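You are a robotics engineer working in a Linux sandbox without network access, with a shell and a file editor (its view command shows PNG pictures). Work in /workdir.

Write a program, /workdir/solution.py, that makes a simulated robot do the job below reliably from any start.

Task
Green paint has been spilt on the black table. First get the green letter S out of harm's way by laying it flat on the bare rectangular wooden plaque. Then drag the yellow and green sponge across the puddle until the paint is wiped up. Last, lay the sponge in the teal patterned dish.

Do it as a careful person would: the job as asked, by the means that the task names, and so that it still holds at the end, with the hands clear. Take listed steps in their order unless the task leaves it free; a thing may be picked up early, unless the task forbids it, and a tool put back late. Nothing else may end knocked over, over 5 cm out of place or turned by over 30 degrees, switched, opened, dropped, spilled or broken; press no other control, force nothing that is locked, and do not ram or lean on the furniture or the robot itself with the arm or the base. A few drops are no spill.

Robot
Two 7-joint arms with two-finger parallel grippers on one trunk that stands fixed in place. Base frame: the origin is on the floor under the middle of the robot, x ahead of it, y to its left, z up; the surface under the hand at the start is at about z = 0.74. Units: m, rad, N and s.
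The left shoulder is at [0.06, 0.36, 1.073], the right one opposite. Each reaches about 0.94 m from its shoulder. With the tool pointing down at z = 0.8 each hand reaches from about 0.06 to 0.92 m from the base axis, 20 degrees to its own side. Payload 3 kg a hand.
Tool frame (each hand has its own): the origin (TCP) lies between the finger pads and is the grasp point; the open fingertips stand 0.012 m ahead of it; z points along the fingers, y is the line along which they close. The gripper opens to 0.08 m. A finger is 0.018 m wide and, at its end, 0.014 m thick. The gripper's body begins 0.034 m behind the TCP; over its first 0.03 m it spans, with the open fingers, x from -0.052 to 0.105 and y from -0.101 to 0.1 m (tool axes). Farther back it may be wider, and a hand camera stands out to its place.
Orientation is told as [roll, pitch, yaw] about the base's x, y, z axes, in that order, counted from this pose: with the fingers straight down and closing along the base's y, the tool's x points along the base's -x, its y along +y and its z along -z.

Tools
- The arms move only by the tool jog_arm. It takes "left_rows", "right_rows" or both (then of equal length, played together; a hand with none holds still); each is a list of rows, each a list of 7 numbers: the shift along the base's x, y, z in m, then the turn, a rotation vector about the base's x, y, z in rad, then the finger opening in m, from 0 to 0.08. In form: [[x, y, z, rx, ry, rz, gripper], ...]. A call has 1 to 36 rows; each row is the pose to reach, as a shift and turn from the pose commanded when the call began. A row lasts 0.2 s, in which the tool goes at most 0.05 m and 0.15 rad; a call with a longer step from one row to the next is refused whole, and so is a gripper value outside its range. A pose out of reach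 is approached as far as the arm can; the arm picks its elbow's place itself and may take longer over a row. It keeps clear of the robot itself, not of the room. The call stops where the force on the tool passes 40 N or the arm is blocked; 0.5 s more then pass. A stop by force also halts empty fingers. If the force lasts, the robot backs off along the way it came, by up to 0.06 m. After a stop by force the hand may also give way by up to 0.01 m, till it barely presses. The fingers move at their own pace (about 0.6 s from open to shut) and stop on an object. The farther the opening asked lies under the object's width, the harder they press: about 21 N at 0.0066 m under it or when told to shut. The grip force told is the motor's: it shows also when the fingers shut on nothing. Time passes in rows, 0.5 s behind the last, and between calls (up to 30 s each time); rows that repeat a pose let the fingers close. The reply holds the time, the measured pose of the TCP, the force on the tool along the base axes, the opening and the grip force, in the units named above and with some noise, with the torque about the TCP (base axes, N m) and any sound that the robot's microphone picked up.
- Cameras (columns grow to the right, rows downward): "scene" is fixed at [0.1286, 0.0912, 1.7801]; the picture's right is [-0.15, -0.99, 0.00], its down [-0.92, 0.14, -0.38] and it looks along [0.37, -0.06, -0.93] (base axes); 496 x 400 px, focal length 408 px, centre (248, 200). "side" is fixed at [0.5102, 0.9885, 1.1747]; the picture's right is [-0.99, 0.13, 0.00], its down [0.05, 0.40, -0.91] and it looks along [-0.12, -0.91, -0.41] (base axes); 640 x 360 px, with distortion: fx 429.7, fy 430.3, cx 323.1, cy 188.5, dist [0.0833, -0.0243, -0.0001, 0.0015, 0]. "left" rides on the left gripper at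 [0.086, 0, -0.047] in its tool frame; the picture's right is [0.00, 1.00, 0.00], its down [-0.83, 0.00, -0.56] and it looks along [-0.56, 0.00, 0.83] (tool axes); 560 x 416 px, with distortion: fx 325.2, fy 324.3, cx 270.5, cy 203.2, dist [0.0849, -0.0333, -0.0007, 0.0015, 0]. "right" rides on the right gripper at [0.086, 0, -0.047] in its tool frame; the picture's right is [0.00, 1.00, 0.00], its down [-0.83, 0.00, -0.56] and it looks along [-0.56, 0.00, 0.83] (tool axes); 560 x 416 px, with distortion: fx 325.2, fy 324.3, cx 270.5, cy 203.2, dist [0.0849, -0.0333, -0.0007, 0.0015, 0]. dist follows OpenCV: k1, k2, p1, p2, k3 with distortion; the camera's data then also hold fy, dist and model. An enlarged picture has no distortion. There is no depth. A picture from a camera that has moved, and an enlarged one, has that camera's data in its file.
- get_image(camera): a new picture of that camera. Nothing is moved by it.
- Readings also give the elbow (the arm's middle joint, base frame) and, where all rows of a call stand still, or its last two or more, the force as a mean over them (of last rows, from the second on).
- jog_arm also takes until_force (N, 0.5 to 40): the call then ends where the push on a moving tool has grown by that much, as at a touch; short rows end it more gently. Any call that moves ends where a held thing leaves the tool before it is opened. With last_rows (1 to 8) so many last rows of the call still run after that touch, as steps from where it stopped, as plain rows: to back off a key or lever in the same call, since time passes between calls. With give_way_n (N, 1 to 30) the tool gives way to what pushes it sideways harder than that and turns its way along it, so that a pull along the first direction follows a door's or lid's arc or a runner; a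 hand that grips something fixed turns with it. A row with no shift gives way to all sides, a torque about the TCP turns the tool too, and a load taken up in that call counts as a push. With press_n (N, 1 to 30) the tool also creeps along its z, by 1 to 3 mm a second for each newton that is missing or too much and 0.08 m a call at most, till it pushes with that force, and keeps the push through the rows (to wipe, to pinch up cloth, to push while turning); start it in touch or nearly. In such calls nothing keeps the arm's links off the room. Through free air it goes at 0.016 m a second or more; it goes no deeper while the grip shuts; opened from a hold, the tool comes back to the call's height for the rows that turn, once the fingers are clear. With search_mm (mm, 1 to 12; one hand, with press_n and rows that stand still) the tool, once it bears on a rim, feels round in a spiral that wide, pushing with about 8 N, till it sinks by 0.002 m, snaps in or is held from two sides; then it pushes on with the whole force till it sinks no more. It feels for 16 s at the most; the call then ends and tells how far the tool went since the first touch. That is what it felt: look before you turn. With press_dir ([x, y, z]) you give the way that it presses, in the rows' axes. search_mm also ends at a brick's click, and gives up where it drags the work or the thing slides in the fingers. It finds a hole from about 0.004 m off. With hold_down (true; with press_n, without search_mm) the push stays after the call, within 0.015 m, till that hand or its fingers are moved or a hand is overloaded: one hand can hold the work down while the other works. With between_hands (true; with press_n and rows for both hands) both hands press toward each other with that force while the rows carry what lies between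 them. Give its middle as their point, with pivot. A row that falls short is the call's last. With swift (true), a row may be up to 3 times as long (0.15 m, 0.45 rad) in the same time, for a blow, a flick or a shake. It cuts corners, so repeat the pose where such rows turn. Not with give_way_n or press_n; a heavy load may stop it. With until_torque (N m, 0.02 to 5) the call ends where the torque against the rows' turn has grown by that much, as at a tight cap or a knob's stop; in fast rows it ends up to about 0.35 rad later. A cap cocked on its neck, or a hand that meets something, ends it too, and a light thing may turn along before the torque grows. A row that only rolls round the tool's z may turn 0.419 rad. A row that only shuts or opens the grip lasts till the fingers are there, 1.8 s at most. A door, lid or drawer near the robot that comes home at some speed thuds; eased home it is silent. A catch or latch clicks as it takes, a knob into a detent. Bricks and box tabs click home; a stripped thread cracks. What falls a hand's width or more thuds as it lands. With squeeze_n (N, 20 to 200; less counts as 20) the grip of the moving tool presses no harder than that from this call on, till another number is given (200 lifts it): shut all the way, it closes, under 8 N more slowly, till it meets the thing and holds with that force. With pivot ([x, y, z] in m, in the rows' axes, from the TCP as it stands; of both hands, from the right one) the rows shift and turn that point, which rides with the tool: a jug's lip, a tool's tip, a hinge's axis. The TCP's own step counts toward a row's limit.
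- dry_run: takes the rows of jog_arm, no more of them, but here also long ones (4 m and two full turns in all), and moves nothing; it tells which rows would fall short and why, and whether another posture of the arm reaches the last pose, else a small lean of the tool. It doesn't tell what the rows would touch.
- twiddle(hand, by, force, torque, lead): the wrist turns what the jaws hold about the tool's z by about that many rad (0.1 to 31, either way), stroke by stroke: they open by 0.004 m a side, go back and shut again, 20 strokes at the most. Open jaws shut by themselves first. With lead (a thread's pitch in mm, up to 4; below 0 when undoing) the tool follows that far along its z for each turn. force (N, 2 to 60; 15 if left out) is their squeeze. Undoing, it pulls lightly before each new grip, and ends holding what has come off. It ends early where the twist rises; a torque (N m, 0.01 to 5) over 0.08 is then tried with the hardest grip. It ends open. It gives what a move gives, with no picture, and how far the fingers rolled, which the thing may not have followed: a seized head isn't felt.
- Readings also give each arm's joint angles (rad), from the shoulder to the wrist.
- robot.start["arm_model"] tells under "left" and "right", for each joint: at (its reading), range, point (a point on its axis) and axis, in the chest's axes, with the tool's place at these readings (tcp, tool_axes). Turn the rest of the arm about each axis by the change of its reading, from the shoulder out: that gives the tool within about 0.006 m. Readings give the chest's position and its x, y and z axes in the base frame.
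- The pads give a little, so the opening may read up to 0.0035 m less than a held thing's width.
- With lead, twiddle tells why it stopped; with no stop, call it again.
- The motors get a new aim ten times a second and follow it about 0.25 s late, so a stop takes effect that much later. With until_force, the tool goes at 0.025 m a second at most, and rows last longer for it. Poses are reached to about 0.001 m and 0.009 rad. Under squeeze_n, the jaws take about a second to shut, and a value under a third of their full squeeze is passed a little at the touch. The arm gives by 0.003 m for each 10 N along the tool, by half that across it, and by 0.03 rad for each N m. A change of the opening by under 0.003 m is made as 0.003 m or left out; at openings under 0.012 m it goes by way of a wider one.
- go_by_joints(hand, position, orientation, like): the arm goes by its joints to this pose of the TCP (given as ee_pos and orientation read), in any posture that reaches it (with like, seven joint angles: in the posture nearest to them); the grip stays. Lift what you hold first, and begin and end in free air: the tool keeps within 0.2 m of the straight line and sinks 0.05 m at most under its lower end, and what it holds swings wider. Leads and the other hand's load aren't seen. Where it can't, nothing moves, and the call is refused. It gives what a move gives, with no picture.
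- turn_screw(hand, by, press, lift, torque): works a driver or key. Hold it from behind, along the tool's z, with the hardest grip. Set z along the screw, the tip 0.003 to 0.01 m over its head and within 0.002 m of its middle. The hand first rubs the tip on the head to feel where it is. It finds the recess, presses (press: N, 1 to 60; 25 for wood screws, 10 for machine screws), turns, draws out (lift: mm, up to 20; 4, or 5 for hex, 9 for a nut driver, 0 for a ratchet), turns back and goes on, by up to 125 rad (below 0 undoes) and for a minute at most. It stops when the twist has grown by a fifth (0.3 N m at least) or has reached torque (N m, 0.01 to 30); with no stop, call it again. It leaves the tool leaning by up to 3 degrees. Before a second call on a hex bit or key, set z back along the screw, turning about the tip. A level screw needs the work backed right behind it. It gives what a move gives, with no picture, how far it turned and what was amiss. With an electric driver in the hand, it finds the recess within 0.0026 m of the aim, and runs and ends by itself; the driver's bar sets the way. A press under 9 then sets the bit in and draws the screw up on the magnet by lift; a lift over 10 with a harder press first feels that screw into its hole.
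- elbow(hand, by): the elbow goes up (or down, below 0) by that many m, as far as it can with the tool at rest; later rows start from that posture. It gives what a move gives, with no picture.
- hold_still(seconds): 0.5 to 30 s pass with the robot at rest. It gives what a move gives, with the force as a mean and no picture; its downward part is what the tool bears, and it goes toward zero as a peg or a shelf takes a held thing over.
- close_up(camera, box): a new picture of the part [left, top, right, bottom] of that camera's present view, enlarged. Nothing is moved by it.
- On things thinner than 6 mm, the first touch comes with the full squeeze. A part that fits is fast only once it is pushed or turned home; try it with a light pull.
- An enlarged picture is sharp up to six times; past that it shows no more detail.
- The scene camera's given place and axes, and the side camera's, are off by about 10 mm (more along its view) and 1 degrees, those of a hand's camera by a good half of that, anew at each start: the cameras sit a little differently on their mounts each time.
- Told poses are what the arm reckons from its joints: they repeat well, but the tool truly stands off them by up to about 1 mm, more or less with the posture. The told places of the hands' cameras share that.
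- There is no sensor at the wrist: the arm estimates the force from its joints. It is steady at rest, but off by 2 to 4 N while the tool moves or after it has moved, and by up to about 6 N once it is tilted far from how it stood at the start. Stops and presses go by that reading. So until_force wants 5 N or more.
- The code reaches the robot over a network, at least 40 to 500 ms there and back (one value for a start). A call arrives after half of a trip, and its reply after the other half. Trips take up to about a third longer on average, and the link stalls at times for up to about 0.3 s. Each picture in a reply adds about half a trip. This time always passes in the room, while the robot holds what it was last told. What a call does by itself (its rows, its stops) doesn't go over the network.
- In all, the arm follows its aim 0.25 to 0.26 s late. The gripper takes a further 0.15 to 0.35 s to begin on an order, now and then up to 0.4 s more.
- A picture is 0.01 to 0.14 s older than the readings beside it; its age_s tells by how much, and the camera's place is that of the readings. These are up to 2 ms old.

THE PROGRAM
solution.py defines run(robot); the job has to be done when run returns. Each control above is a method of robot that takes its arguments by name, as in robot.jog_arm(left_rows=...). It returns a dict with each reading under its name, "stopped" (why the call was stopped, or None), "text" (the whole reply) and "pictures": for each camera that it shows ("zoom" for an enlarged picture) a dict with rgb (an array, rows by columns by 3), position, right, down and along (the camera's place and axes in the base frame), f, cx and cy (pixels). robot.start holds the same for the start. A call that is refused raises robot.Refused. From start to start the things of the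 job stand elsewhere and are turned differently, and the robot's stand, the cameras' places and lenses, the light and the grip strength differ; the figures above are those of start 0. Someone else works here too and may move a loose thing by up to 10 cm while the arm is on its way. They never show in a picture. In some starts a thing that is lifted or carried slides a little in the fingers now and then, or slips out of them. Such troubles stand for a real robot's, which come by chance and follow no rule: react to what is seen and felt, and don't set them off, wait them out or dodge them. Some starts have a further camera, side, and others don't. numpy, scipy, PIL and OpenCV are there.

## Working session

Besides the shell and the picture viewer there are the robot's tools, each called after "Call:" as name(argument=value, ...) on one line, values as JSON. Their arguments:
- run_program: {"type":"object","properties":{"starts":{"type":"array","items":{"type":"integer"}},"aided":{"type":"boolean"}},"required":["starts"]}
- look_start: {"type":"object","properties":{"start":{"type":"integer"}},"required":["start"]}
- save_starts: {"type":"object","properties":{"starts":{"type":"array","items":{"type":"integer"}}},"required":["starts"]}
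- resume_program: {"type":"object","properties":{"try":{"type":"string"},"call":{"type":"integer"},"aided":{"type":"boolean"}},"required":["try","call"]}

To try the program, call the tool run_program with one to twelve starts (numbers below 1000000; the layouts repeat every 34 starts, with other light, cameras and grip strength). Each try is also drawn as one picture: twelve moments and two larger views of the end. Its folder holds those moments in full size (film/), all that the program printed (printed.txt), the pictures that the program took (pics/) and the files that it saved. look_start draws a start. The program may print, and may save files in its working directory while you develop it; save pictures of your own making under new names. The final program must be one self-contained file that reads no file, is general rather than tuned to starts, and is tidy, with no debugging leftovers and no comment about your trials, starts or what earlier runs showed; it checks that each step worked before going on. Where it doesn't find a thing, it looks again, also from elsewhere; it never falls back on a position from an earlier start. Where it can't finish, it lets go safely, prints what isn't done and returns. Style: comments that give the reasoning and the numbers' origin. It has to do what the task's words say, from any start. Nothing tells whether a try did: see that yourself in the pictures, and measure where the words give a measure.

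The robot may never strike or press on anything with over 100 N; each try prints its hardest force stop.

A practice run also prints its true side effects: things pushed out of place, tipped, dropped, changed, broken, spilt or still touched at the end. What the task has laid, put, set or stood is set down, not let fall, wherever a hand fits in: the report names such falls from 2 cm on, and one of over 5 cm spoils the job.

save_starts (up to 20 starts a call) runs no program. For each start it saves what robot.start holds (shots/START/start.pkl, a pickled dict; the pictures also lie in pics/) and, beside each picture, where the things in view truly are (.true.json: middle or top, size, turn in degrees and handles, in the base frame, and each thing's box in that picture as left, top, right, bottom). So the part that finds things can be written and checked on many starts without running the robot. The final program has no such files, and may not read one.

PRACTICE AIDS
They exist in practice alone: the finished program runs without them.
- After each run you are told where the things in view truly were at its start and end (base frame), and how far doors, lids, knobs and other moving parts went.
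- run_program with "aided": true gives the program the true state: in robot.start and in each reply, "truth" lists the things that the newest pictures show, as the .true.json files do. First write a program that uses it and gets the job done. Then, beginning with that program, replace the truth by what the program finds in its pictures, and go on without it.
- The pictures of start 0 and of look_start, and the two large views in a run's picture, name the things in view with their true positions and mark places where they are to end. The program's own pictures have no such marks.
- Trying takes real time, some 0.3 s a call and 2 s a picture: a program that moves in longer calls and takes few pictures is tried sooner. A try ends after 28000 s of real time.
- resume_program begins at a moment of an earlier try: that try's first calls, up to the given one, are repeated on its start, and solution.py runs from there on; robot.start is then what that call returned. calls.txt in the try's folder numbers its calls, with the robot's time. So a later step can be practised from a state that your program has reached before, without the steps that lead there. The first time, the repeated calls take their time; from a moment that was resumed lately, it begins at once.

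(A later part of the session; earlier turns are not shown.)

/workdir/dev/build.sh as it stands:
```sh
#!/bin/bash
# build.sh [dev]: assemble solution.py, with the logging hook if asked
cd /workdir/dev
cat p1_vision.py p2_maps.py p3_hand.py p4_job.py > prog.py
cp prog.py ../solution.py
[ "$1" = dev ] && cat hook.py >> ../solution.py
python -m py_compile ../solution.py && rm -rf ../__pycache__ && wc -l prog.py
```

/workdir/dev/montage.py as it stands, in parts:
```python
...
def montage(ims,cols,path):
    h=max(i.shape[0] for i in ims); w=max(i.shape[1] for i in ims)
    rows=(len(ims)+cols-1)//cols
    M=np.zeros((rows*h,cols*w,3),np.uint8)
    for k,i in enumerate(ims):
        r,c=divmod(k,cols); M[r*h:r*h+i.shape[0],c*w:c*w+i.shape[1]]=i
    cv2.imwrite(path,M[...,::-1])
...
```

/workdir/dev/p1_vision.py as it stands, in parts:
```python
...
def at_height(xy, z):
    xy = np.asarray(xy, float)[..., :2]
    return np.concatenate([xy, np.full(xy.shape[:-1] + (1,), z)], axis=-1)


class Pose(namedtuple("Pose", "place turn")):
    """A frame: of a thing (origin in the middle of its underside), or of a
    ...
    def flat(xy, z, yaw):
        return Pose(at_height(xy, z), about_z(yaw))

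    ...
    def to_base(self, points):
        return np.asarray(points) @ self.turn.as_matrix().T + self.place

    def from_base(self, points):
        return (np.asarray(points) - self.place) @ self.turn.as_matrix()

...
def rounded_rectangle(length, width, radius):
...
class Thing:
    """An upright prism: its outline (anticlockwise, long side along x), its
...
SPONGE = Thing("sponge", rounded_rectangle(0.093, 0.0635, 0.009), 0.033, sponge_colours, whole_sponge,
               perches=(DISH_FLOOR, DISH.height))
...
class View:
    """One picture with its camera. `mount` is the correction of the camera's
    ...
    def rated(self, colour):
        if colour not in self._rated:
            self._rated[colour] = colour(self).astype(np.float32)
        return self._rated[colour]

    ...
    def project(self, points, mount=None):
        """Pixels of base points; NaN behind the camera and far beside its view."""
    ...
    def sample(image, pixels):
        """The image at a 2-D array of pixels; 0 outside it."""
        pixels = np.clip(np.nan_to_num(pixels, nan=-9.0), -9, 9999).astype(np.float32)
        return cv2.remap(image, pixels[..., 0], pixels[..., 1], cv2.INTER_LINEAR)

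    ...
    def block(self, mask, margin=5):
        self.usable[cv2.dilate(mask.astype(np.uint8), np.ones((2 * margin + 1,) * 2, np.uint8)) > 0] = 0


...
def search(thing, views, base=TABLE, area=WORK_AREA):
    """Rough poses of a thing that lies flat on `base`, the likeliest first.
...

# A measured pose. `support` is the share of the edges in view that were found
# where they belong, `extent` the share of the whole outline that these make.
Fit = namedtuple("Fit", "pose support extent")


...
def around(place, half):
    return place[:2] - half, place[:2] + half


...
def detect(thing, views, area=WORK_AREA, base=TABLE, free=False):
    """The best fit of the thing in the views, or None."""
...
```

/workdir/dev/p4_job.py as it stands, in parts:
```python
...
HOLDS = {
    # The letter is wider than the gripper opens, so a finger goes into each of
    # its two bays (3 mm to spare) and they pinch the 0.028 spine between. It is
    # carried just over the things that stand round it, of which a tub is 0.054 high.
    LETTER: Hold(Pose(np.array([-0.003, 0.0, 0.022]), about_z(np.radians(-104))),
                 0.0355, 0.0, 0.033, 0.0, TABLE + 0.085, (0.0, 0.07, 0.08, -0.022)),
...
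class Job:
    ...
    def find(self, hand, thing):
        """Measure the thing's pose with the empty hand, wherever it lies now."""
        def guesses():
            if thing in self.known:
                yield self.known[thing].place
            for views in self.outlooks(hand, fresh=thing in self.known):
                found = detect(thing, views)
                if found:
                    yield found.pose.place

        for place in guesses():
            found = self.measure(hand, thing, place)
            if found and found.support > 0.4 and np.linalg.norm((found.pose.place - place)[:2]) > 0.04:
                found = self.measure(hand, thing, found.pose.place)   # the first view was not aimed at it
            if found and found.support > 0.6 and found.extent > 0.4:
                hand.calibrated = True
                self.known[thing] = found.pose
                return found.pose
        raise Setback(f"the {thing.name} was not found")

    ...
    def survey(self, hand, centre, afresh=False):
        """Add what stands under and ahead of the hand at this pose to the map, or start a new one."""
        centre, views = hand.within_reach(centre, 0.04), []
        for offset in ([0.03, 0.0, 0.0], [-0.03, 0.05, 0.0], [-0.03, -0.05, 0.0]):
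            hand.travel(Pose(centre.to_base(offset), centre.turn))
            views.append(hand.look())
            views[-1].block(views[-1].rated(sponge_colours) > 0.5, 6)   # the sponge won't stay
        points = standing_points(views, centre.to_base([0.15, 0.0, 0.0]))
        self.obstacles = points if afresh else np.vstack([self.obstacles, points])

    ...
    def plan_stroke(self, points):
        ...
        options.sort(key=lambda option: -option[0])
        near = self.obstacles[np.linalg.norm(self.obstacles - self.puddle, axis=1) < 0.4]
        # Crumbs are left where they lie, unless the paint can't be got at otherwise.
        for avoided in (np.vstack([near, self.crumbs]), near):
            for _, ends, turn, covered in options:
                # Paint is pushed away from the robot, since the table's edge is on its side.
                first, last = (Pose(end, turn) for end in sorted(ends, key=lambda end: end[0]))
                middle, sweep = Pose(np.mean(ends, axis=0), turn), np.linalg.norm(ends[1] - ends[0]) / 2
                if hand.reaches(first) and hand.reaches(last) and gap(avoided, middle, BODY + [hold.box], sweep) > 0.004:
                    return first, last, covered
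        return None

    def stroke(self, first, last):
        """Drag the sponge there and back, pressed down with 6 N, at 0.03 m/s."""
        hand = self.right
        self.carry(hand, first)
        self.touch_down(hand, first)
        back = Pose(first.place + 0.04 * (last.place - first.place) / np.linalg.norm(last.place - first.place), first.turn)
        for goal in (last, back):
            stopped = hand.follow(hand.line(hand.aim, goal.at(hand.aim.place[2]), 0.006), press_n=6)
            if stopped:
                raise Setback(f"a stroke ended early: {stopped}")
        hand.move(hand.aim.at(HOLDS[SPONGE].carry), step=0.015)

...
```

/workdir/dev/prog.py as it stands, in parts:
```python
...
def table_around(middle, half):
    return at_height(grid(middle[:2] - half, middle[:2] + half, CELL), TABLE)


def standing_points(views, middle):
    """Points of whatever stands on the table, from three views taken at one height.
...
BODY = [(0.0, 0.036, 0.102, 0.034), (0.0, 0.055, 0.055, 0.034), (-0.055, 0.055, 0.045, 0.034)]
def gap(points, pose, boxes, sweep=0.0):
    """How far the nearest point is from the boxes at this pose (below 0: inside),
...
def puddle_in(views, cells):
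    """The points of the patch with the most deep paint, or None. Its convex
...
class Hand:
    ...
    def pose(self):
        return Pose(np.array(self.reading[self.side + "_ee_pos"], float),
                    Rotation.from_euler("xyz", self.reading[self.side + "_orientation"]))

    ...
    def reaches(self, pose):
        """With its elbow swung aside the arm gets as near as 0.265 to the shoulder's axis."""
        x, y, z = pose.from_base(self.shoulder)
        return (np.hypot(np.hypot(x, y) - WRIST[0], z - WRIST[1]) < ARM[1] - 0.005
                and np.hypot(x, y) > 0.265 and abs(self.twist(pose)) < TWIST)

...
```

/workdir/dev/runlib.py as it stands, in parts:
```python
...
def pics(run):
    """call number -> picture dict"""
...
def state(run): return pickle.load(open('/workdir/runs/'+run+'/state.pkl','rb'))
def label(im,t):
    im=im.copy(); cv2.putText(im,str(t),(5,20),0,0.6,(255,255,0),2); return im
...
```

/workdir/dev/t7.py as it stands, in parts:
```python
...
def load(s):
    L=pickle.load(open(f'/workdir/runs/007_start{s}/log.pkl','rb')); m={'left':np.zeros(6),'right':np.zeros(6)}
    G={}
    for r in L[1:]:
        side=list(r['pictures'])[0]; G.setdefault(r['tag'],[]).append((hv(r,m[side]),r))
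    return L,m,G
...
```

```bash
cd /workdir/dev; cat > t_map.py <<'EOF'
import sys; from runlib import *; import prog as P
run=sys.argv[1]; ns=list(map(int,sys.argv[2:]))
pp=pics(run); st=state(run)
close=[P.View(pp[n],st['left']) for n in ns[:3]]; sv=[P.View(pp[n],st['left']) for n in ns[3:6]]
def blk(v):
    p=v.picture; rows,cols=np.indices(v.usable.shape); low=rows>p['cy']+.28*p['f']
    v.usable[low&(np.abs(cols-p['cx'])>(.04-.012)/.092*p['f'])]=0
for v in close+sv: blk(v)
mid=st['puddle']; cells=P.table_around(mid,.2)
pts=P.puddle_in(close,cells)
for v in sv: v.block(v.rated(P.sponge_colours)>.5,6)
raw=P.standing_points(sv,mid)
def top(v): 
    im=v.sample(v.picture['rgb'],v.project(cells)); return cv2.resize(im,None,fx=3,fy=3,interpolation=cv2.INTER_CUBIC)
def mark(im,pts,c,r=0):
    im=im.copy()
    for p in pts: cv2.circle(im,(int((p[1]-cells[0,0,1])/.002*3+1),int((p[0]-cells[0,0,0])/.002*3+1)),r,c,-1)
    return im
a=top(close[1])
montage([label(a,'view'),label(mark(a,pts,(255,0,255)),'puddle'),label(mark(a,raw,(255,0,0),1),'raw map'),label(mark(a,st['obstacles'],(255,0,0),1),'final map')],2,'a.png')
EOF
python t_map.py 019_start108 71 73 75 77 79 81
```

```text
(no output)
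```

View /workdir/dev/a.png

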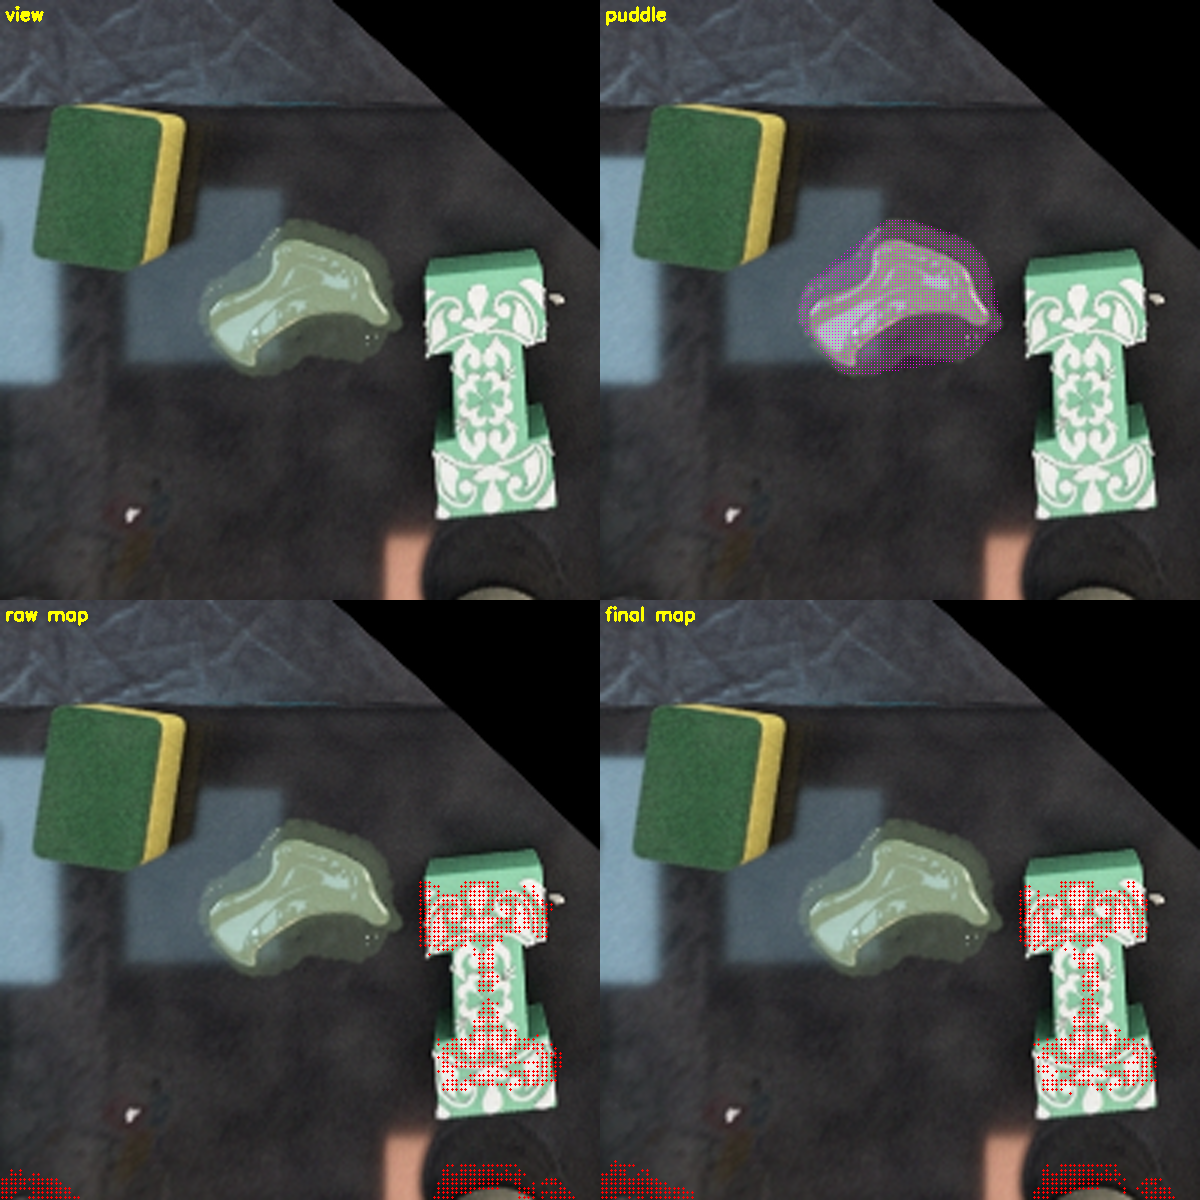

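```bash
cd /workdir/dev; python - <<'EOF'
import json,glob
t=json.load(open(glob.glob('/workdir/shots/6/pics/*scene*.true.json')[0]))
t=t if isinstance(t,list) else t.get('things',t)
for x in t: print({k:v for k,v in x.items() if k!='box'})
EOF
nproc
```

```text
{'name': 'daisy letter', 'centre': [0.738, -0.026, 0.758], 'size': [0.113, 0.145, 0.036], 'yaw': -90.0, 'tilt': 0, 'foot_top_z': [0.74, 0.776]}
{'name': 'bare plaque', 'centre': [0.519, 0.319, 0.749], 'size': [0.17, 0.11, 0.018], 'yaw': 29.0, 'tilt': 0, 'foot_top_z': [0.74, 0.758]}
{'name': 'sponge', 'centre': [0.489, -0.134, 0.756], 'corners': [[0.538, -0.111, 0.743], [0.449, -0.098, 0.743], [0.44, -0.157, 0.743], [0.529, -0.17, 0.757]], 'top_z': 0.772}
{'name': 'patterned dish', 'top': [0.548, -0.353, 0.745], 'size': [0.175, 0.069], 'yaw': 78.0}
{'name': 'filler crumb', 'centre': [0.569, 0.152, 0.741], 'size': [0.011, 0.008, 0.003], 'yaw': -90.0, 'tilt': 3, 'foot_top_z': [0.74, 0.743]}
{'name': 'stencilled serif letter', 'centre': [0.613, 0.106, 0.755], 'size': [0.08, 0.153, 0.031], 'yaw': -90.0, 'tilt': 0, 'foot_top_z': [0.74, 0.771]}
{'name': 'patterned dish', 'centre': [0.548, -0.353, 0.75], 'size': [0.215, 0.109, 0.02], 'yaw': 78.0, 'tilt': 0, 'foot_top_z': [0.74, 0.76]}
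{'name': 'mosaic letter', 'centre': [0.718, 0.272, 0.755], 'size': [0.114, 0.15, 0.031], 'yaw': -90.0, 'tilt': 0, 'foot_top_z': [0.74, 0.771]}
{'name': 'tub lid', 'centre': [0.804, 0.11, 0.789], 'size': [0.115, 0.113, 0.009], 'yaw': -144.0, 'tilt': 0, 'foot_top_z': [0.785, 0.794]}
{'name': 'flowered mug', 'centre': [0.811, -0.195, 0.791], 'size': [0.12, 0.081, 0.101], 'yaw': -154.0, 'tilt': 0, 'foot_top_z': [0.74, 0.841]}
{'name': 'filler tub', 'centre': [0.804, 0.11, 0.765], 'size': [0.102, 0.099, 0.05], 'yaw': -144.0, 'tilt': 0, 'foot_top_z': [0.74, 0.79]}
{'name': 'filler crumb', 'centre': [0.712, -0.132, 0.741], 'size': [0.011, 0.008, 0.003], 'yaw': -39.0, 'tilt': 13, 'foot_top_z': [0.738, 0.744]}
{'name': 'stencilled tee letter', 'centre': [0.715, 0.399, 0.755], 'size': [0.106, 0.15, 0.031], 'yaw': -90.0, 'tilt': 0, 'foot_top_z': [0.74, 0.771]}
{'name': 'jar lid', 'centre': [0.928, 0.032, 0.805], 'size': [0.05, 0.05, 0.014], 'yaw': -97.0, 'tilt': 0, 'foot_top_z': [0.798, 0.813]}
2
```

```bash
cd /workdir/dev; cat > t_map2.py <<'EOF'
import sys; from runlib import *; import prog as P
from multiprocessing import Pool
def blk(v):
    p=v.picture; rows,cols=np.indices(v.usable.shape); low=rows>p['cy']+.28*p['f']
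    v.usable[low&(np.abs(cols-p['cx'])>(.04-.012)/.092*p['f'])]=0
def truth(k):
    out={}
    for f in glob.glob(f'/workdir/shots/{k}/pics/*.true.json'):
        t=json.load(open(f)); t=t if isinstance(t,list) else t.get('things',t)
        out.update({x['name']:x for x in t})
    return out
def survey_views(run):
    L=open(f'/workdir/runs/{run}/dev_log.txt').read().split('\n')
    i=[k for k,l in enumerate(L) if 'find_puddle . -> None' in l]
    if not i: return None
    ns=[int(l.split()[0]) for l in L[:i[0]] if 'picture left' in l][-3:]
    pp=pics(run); st=state(run)
    sv=[P.View(pp[n],st['left']) for n in ns]
    for v in sv: blk(v)
    return sv,st
def job(run):
    r=survey_views(run)
    if r is None: return run+' -'
    sv,st=r; mid=st['puddle']; T=truth(int(run.split('start')[1])%34)
    c=np.array(T['stencilled serif letter']['centre'][:2]); sp=np.array(T['sponge']['centre'][:2])
    out=run.ljust(13)
    found=P.detect(P.SPONGE,sv,P.around(mid,.3))
    new=P.standing_points(sv,mid)
    for v in sv: v.block(v.rated(P.sponge_colours)>.5,6)
    old=P.standing_points(sv,mid)
    for pts in (old,new):
        d=pts[:,:2]-c; m=(np.abs(d[:,0])<.1)&(np.abs(d[:,1])<.06)
        if not m.any(): out+=' | none'; continue
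        d=d[m]; cor=[np.linalg.norm(d-k,axis=1).min()*1000 for k in ([-.0765,-.04],[.0765,-.04],[-.0765,.04])]
        out+=' | near %3.0f right %3.0f corners %3.0f %3.0f %3.0f'%((d[:,0].min()+.0765)*1000,(d[:,1].min()+.04)*1000,*cor)
    n=(np.linalg.norm(new[:,:2]-sp,axis=1)<.08).sum()
    out+=' | sponge pts %d'%n
    if found:
        q=np.abs(found.pose.from_base(new[np.linalg.norm(new[:,:2]-sp,axis=1)<.09]))
        out+=' err %.0f s%.2f e%.2f'%(1000*np.linalg.norm(found.pose.place[:2]-sp),found.support,found.extent)+(' over %.0f %.0f'%(1000*(q[:,0].max()-.0465),1000*(q[:,1].max()-.032)) if len(q) else '')
    return out
if __name__=='__main__':
    cv2.setNumThreads(1)
    runs=[d.split('/')[3] for d in sorted(glob.glob('/workdir/runs/01[4-9]*/dev_log.txt'))]
    with Pool(2) as p:
        for o in p.imap(job,runs): print(o,flush=True)
EOF
time python t_map2.py
```

```text
014_start48   | near  -0 right  -8 corners  18   7  18 | near  -0 right -11 corners   1   7   3 | sponge pts 348 err 2 s0.90 e2.69 over 31 50
014_start49   | near  -2 right  -8 corners   2   7   4 | near  -2 right  -8 corners   2   7   4 | sponge pts 229 err 3 s0.91 e2.44 over 4 13
014_start50   | near  -0 right  -5 corners   3  10   7 | near  -0 right  -5 corners   3  10   7 | sponge pts 210 err 1 s1.00 e3.00 over 7 4
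014_start51   | near   1 right  -8 corners   4   7  27 | near  -2 right  -8 corners   4   7   5 | sponge pts 288 err 3 s1.00 e3.00 over 13 4
014_start52   | near  16 right -11 corners  17   8  23 | near  -2 right -11 corners   2   8   6 | sponge pts 301 err 2 s1.00 e3.00 over 8 15
014_start55   | near   3 right  -8 corners   5   9  28 | near  -0 right  -8 corners   5   9   6 | sponge pts 160 err 2 s0.99 e2.97 over 8 2
014_start56   | near   4 right  -8 corners   5  10  24 | near   1 right  -8 corners   5  10   4 | sponge pts 276 err 2 s1.00 e2.99 over 12 37
014_start57 -
014_start58   | near  21 right  -4 corners  21   8  29 | near  -0 right  -4 corners   6   8   6 | sponge pts 224 err 2 s1.00 e3.00 over 13 9
014_start59   | near   4 right  -7 corners  19   5   5 | near   1 right -10 corners   4   5   5 | sponge pts 71 err 1 s0.98 e2.94 over 4 -7
014_start60   | near  13 right -10 corners  17   7  23 | near  -2 right -10 corners   2   7   8 | sponge pts 270 err 3 s0.99 e2.98 over 12 13
014_start61   | near  -3 right  -9 corners   3   9   7 | near  -3 right  -9 corners   3   9   7 | sponge pts 282 err 2 s0.99 e2.97 over 13 6
016_start57   | near   0 right -12 corners   0  10   7 | near   0 right -12 corners   0  10   7 | sponge pts 253 err 2 s0.99 e2.96 over 2 13
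016_start62   | near   1 right -11 corners   4   4   5 | near   1 right -11 corners   4   4   5 | sponge pts 386 err 2 s0.99 e2.97 over 16 10
016_start64   | near  12 right  -9 corners  12   9  19 | near  -0 right  -9 corners   4  12   3 | sponge pts 342 err 3 s0.98 e2.95 over 12 11
016_start65   | near  -0 right -12 corners   3   6   7 | near  -3 right -12 corners   3   6   3 | sponge pts 297 err 1 s0.96 e2.87 over 7 10
016_start66   | near  -0 right  -9 corners   4   7  21 | near  -0 right  -9 corners   4   7   6 | sponge pts 267 err 0 s1.00 e2.99 over 7 16
016_start67   | near   7 right  -8 corners   9  13  22 | near  -2 right  -8 corners   2  13   2 | sponge pts 254 err 3 s1.00 e2.99 over -1 13
017_start68   | near  18 right  -7 corners  21   8  28 | near  -0 right -13 corners   3   8   4 | sponge pts 92 err 0 s1.00 e3.00 over 1 4
017_start71   | near  26 right  -8 corners  26  10  31 | near   1 right  -8 corners   5  10  14 | sponge pts 58 err 2 s0.98 e2.95 over 2 -8
017_start72   | near  15 right  -9 corners  21   9  25 | near  -0 right -12 corners   3   9   6 | sponge pts 299 err 2 s1.00 e2.99 over 12 9
017_start75   | near   3 right  -8 corners   3  13  23 | near  -0 right  -8 corners   3  13   7 | sponge pts 118 err 2 s1.00 e2.99 over 5 5
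017_start79   | near   9 right -10 corners  11   8  21 | near  -0 right -13 corners   3   8   3 | sponge pts 376 err 2 s0.95 e2.85 over 15 12
017_start91   | near   0 right  -9 corners   3  15  27 | near   0 right  -9 corners   3  15  10 | sponge pts 220 err 5 s0.95 e2.86 over 23 37
018_start74   | near -20 right  -6 corners   7  15  27 | near -20 right  -6 corners   7  15  27 | sponge pts 80 err 4 s1.00 e2.99 over -5 4
018_start80   | near  21 right  -6 corners  24   6  26 | near  -0 right  -9 corners   6   6   7 | sponge pts 322 err 3 s0.98 e2.95 over 5 15
018_start87   | near  -2 right  -7 corners   5  11   5 | near  -2 right  -7 corners   5  11   5 | sponge pts 142 err 2 s0.99 e2.97 over 11 5
019_start104  | near  -0 right -11 corners   3   7   5 | near  -0 right -11 corners   3   7   5 | sponge pts 377 err 3 s1.00 e3.00 over 22 12
019_start107  | near  12 right  -5 corners  13   7  24 | near  -0 right  -5 corners   3   7   7 | sponge pts 213 err 2 s1.00 e2.99 over 2 58
019_start108  | near  22 right  -6 corners  22   8  27 | near  -2 right  -9 corners   3   8   7 | sponge pts 138 err 1 s0.99 e2.96 over -5 3
019_start112  | near  -2 right  -8 corners   4  13   4 | near  -2 right  -8 corners   4  13   4 | sponge pts 364 err 6 s0.97 e2.86 over 10 16
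019_start114  | near   3 right  -9 corners   4  10  22 | near  -0 right  -9 corners   4  10   3 | sponge pts 374 err 3 s0.99 e2.96 over 6 13
019_start118  | near  -0 right  -8 corners   2  13  23 | near  -6 right  -8 corners   2  13   3 | sponge pts 229 err 2 s0.97 e2.92 over 7 3
019_start122  | near  -0 right  -9 corners   3   6   7 | near  -0 right  -9 corners   3   6   7 | sponge pts 331 err 2 s0.97 e2.90 over 9 15
019_start125  | near  12 right  -9 corners  13  10  20 | near   0 right  -9 corners   0  10   6 | sponge pts 252 err 4 s1.00 e2.99 over 9 15
019_start128  | near   4 right -10 corners   5   2  14 | near   1 right -10 corners   5   2  14 | sponge pts 239 err 1 s1.00 e2.99 over 10 12
019_start129  | near   3 right -12 corners   3   9  15 | near  -0 right -12 corners   3   9  10 | sponge pts 287 err 1 s0.99 e2.97 over 13 5
019_start130  | near  19 right  -8 corners  19  10  24 | near  -2 right -11 corners   4  10   4 | sponge pts 350 err 2 s1.00 e2.99 over 13 9
019_start132  | near  -0 right  -9 corners   3  12   6 | near  -3 right  -9 corners   3  12   3 | sponge pts 311 err 3 s0.99 e2.96 over 10 12
real	1m55.874s
user	3m47.134s
sys	0m0.789s
```

```bash
cd /workdir/dev; cat > ed.py <<'EOF'
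def edit(f,pairs):
    s=open(f).read()
    for a,b in pairs:
        assert s.count(a)==1,(s.count(a),a)
        s=s.replace(a,b)
    open(f,'w').write(s)
EOF
python - <<'EOF'
from ed import edit
edit('p4_job.py',[
('''            views[-1].block(views[-1].rated(sponge_colours) > 0.5, 6)   # the sponge won't stay
        points = standing_points(views, centre.to_base([0.15, 0.0, 0.0]))
''','''        points, sponge = standing_points(views, centre.to_base([0.15, 0.0, 0.0])), detect(SPONGE, views)
        if sponge and sponge.sound:
            self.known[SPONGE] = sponge.pose
        if SPONGE in self.known:   # it won't stay, so it is left out, with the 0.02 by which the map blurs it
            size = np.r_[SPONGE.outline.max(axis=0), SPONGE.height]
            points = points[(np.abs(self.known[SPONGE].from_base(points)) > size + 0.02).any(axis=1)]
'''),
('''            if found and found.support > 0.6 and found.extent > 0.4:
''','''            if found and found.sound:
'''),
('''                if hand.reaches(first) and hand.reaches(last) and gap(avoided, middle, BODY + [hold.box], sweep) > 0.004:
''','''                if all(map(hand.reaches, (first, last))) and gap(avoided, middle, BODY + [hold.box], sweep) > 0.004:
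'''),
('''        back = Pose(first.place + 0.04 * (last.place - first.place) / np.linalg.norm(last.place - first.place), first.turn)
        for goal in (last, back):
''','''        way = last.place - first.place
        for goal in (last, Pose(first.place + 0.04 * way / np.linalg.norm(way), first.turn)):
'''),
])
edit('p1_vision.py',[
('''# A measured pose. `support` is the share of the edges in view that were found
# where they belong, `extent` the share of the whole outline that these make.
Fit = namedtuple("Fit", "pose support extent")
''','''class Fit(namedtuple("Fit", "pose support extent")):
    """A measured pose. `support` is the share of the edges in view that were found
    where they belong, `extent` the share of the whole outline that these make."""

    @property
    def sound(self):
        """A right fit has a support of 0.75 or more, a wrong one seldom half of that."""
        return self.support > 0.6 and self.extent > 0.4
'''),
])
EOF
./build.sh dev
cat > audit.py <<'EOF'
"""true clearance (mm) of every stroke from the letter I's bounding box"""
import sys; from runlib import *; import prog as P
from t_map2 import truth
for run in sys.argv[1:]:
    T=truth(int(run.split('start')[1])%34); c=np.array(T['stencilled serif letter']['centre'][:2])
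    box=P.at_height(P.Thing('i',P.rounded_rectangle(.153,.08,.001),0,None).rim+c,.77)
    out=[];left=[]
    for l in open(f'/workdir/runs/{run}/dev_log.txt'):
        m=re.findall(r'P\(([-\d.]+) ([-\d.]+) ([-\d.]+) y([-\d.]+)',l) if 'plan_stroke' in l else []
        if len(m)==2:
            a,b=np.array(m,float); mid=P.Pose.flat((a+b)[:2]/2,.766,np.radians(a[3]))
            out.append(round(1000*P.gap(box,mid,[P.HOLDS[P.SPONGE].box],np.linalg.norm(a[:2]-b[:2])/2)))
        if 'paint_left' in l and 'arr' in l: left.append(int(re.search(r'arr\((\d+)',l).group(1)))
        elif 'paint_left' in l and '->' in l: left.append(l.count('[')-1)
    print(run.ljust(14),'min',min(out,default=None),'strokes',len(out),'left',left)
EOF
python audit.py $(ls ../runs | grep -E "^01[4-9]")
```

```text
1178 prog.py
014_start48    min 3 strokes 4 left [240, 0]
014_start49    min 13 strokes 5 left [325, 14, 0]
014_start50    min 12 strokes 5 left [284, 8, 17, 14, 14, 18, 17, 20, 15, 11]
014_start51    min 8 strokes 4 left [184, 0]
014_start52    min 0 strokes 5 left [245, 13, 0]
014_start55    min 13 strokes 5 left [336, 1]
014_start56    min 12 strokes 4 left [307, 3]
014_start57    min None strokes 0 left []
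014_start58    min -7 strokes 6 left [270, 7, 4]
014_start59    min -6 strokes 4 left [357, 4]
014_start60    min -1 strokes 4 left [277, 1]
014_start61    min 13 strokes 4 left [308, 4]Traceback (most recent call last):
  File "/workdir/dev/audit.py", line 8, in <module>
    for l in open(f'/workdir/runs/{run}/dev_log.txt'):
             ~~~~^^^^^^^^^^^^^^^^^^^^^^^^^^^^^^^^^^^^
FileNotFoundError: [Errno 2] No such file or directory: '/workdir/runs/015_start57/dev_log.txt'
```

```bash
cd /workdir/dev; python - <<'EOF'
from ed import edit
edit('p1_vision.py',[('A right fit has a support of 0.75 or more, a wrong one seldom half of that.','A right fit has a support of about 0.8 to 1, a wrong one far less.')])
EOF
./build.sh dev
```

```text
1178 prog.py
```

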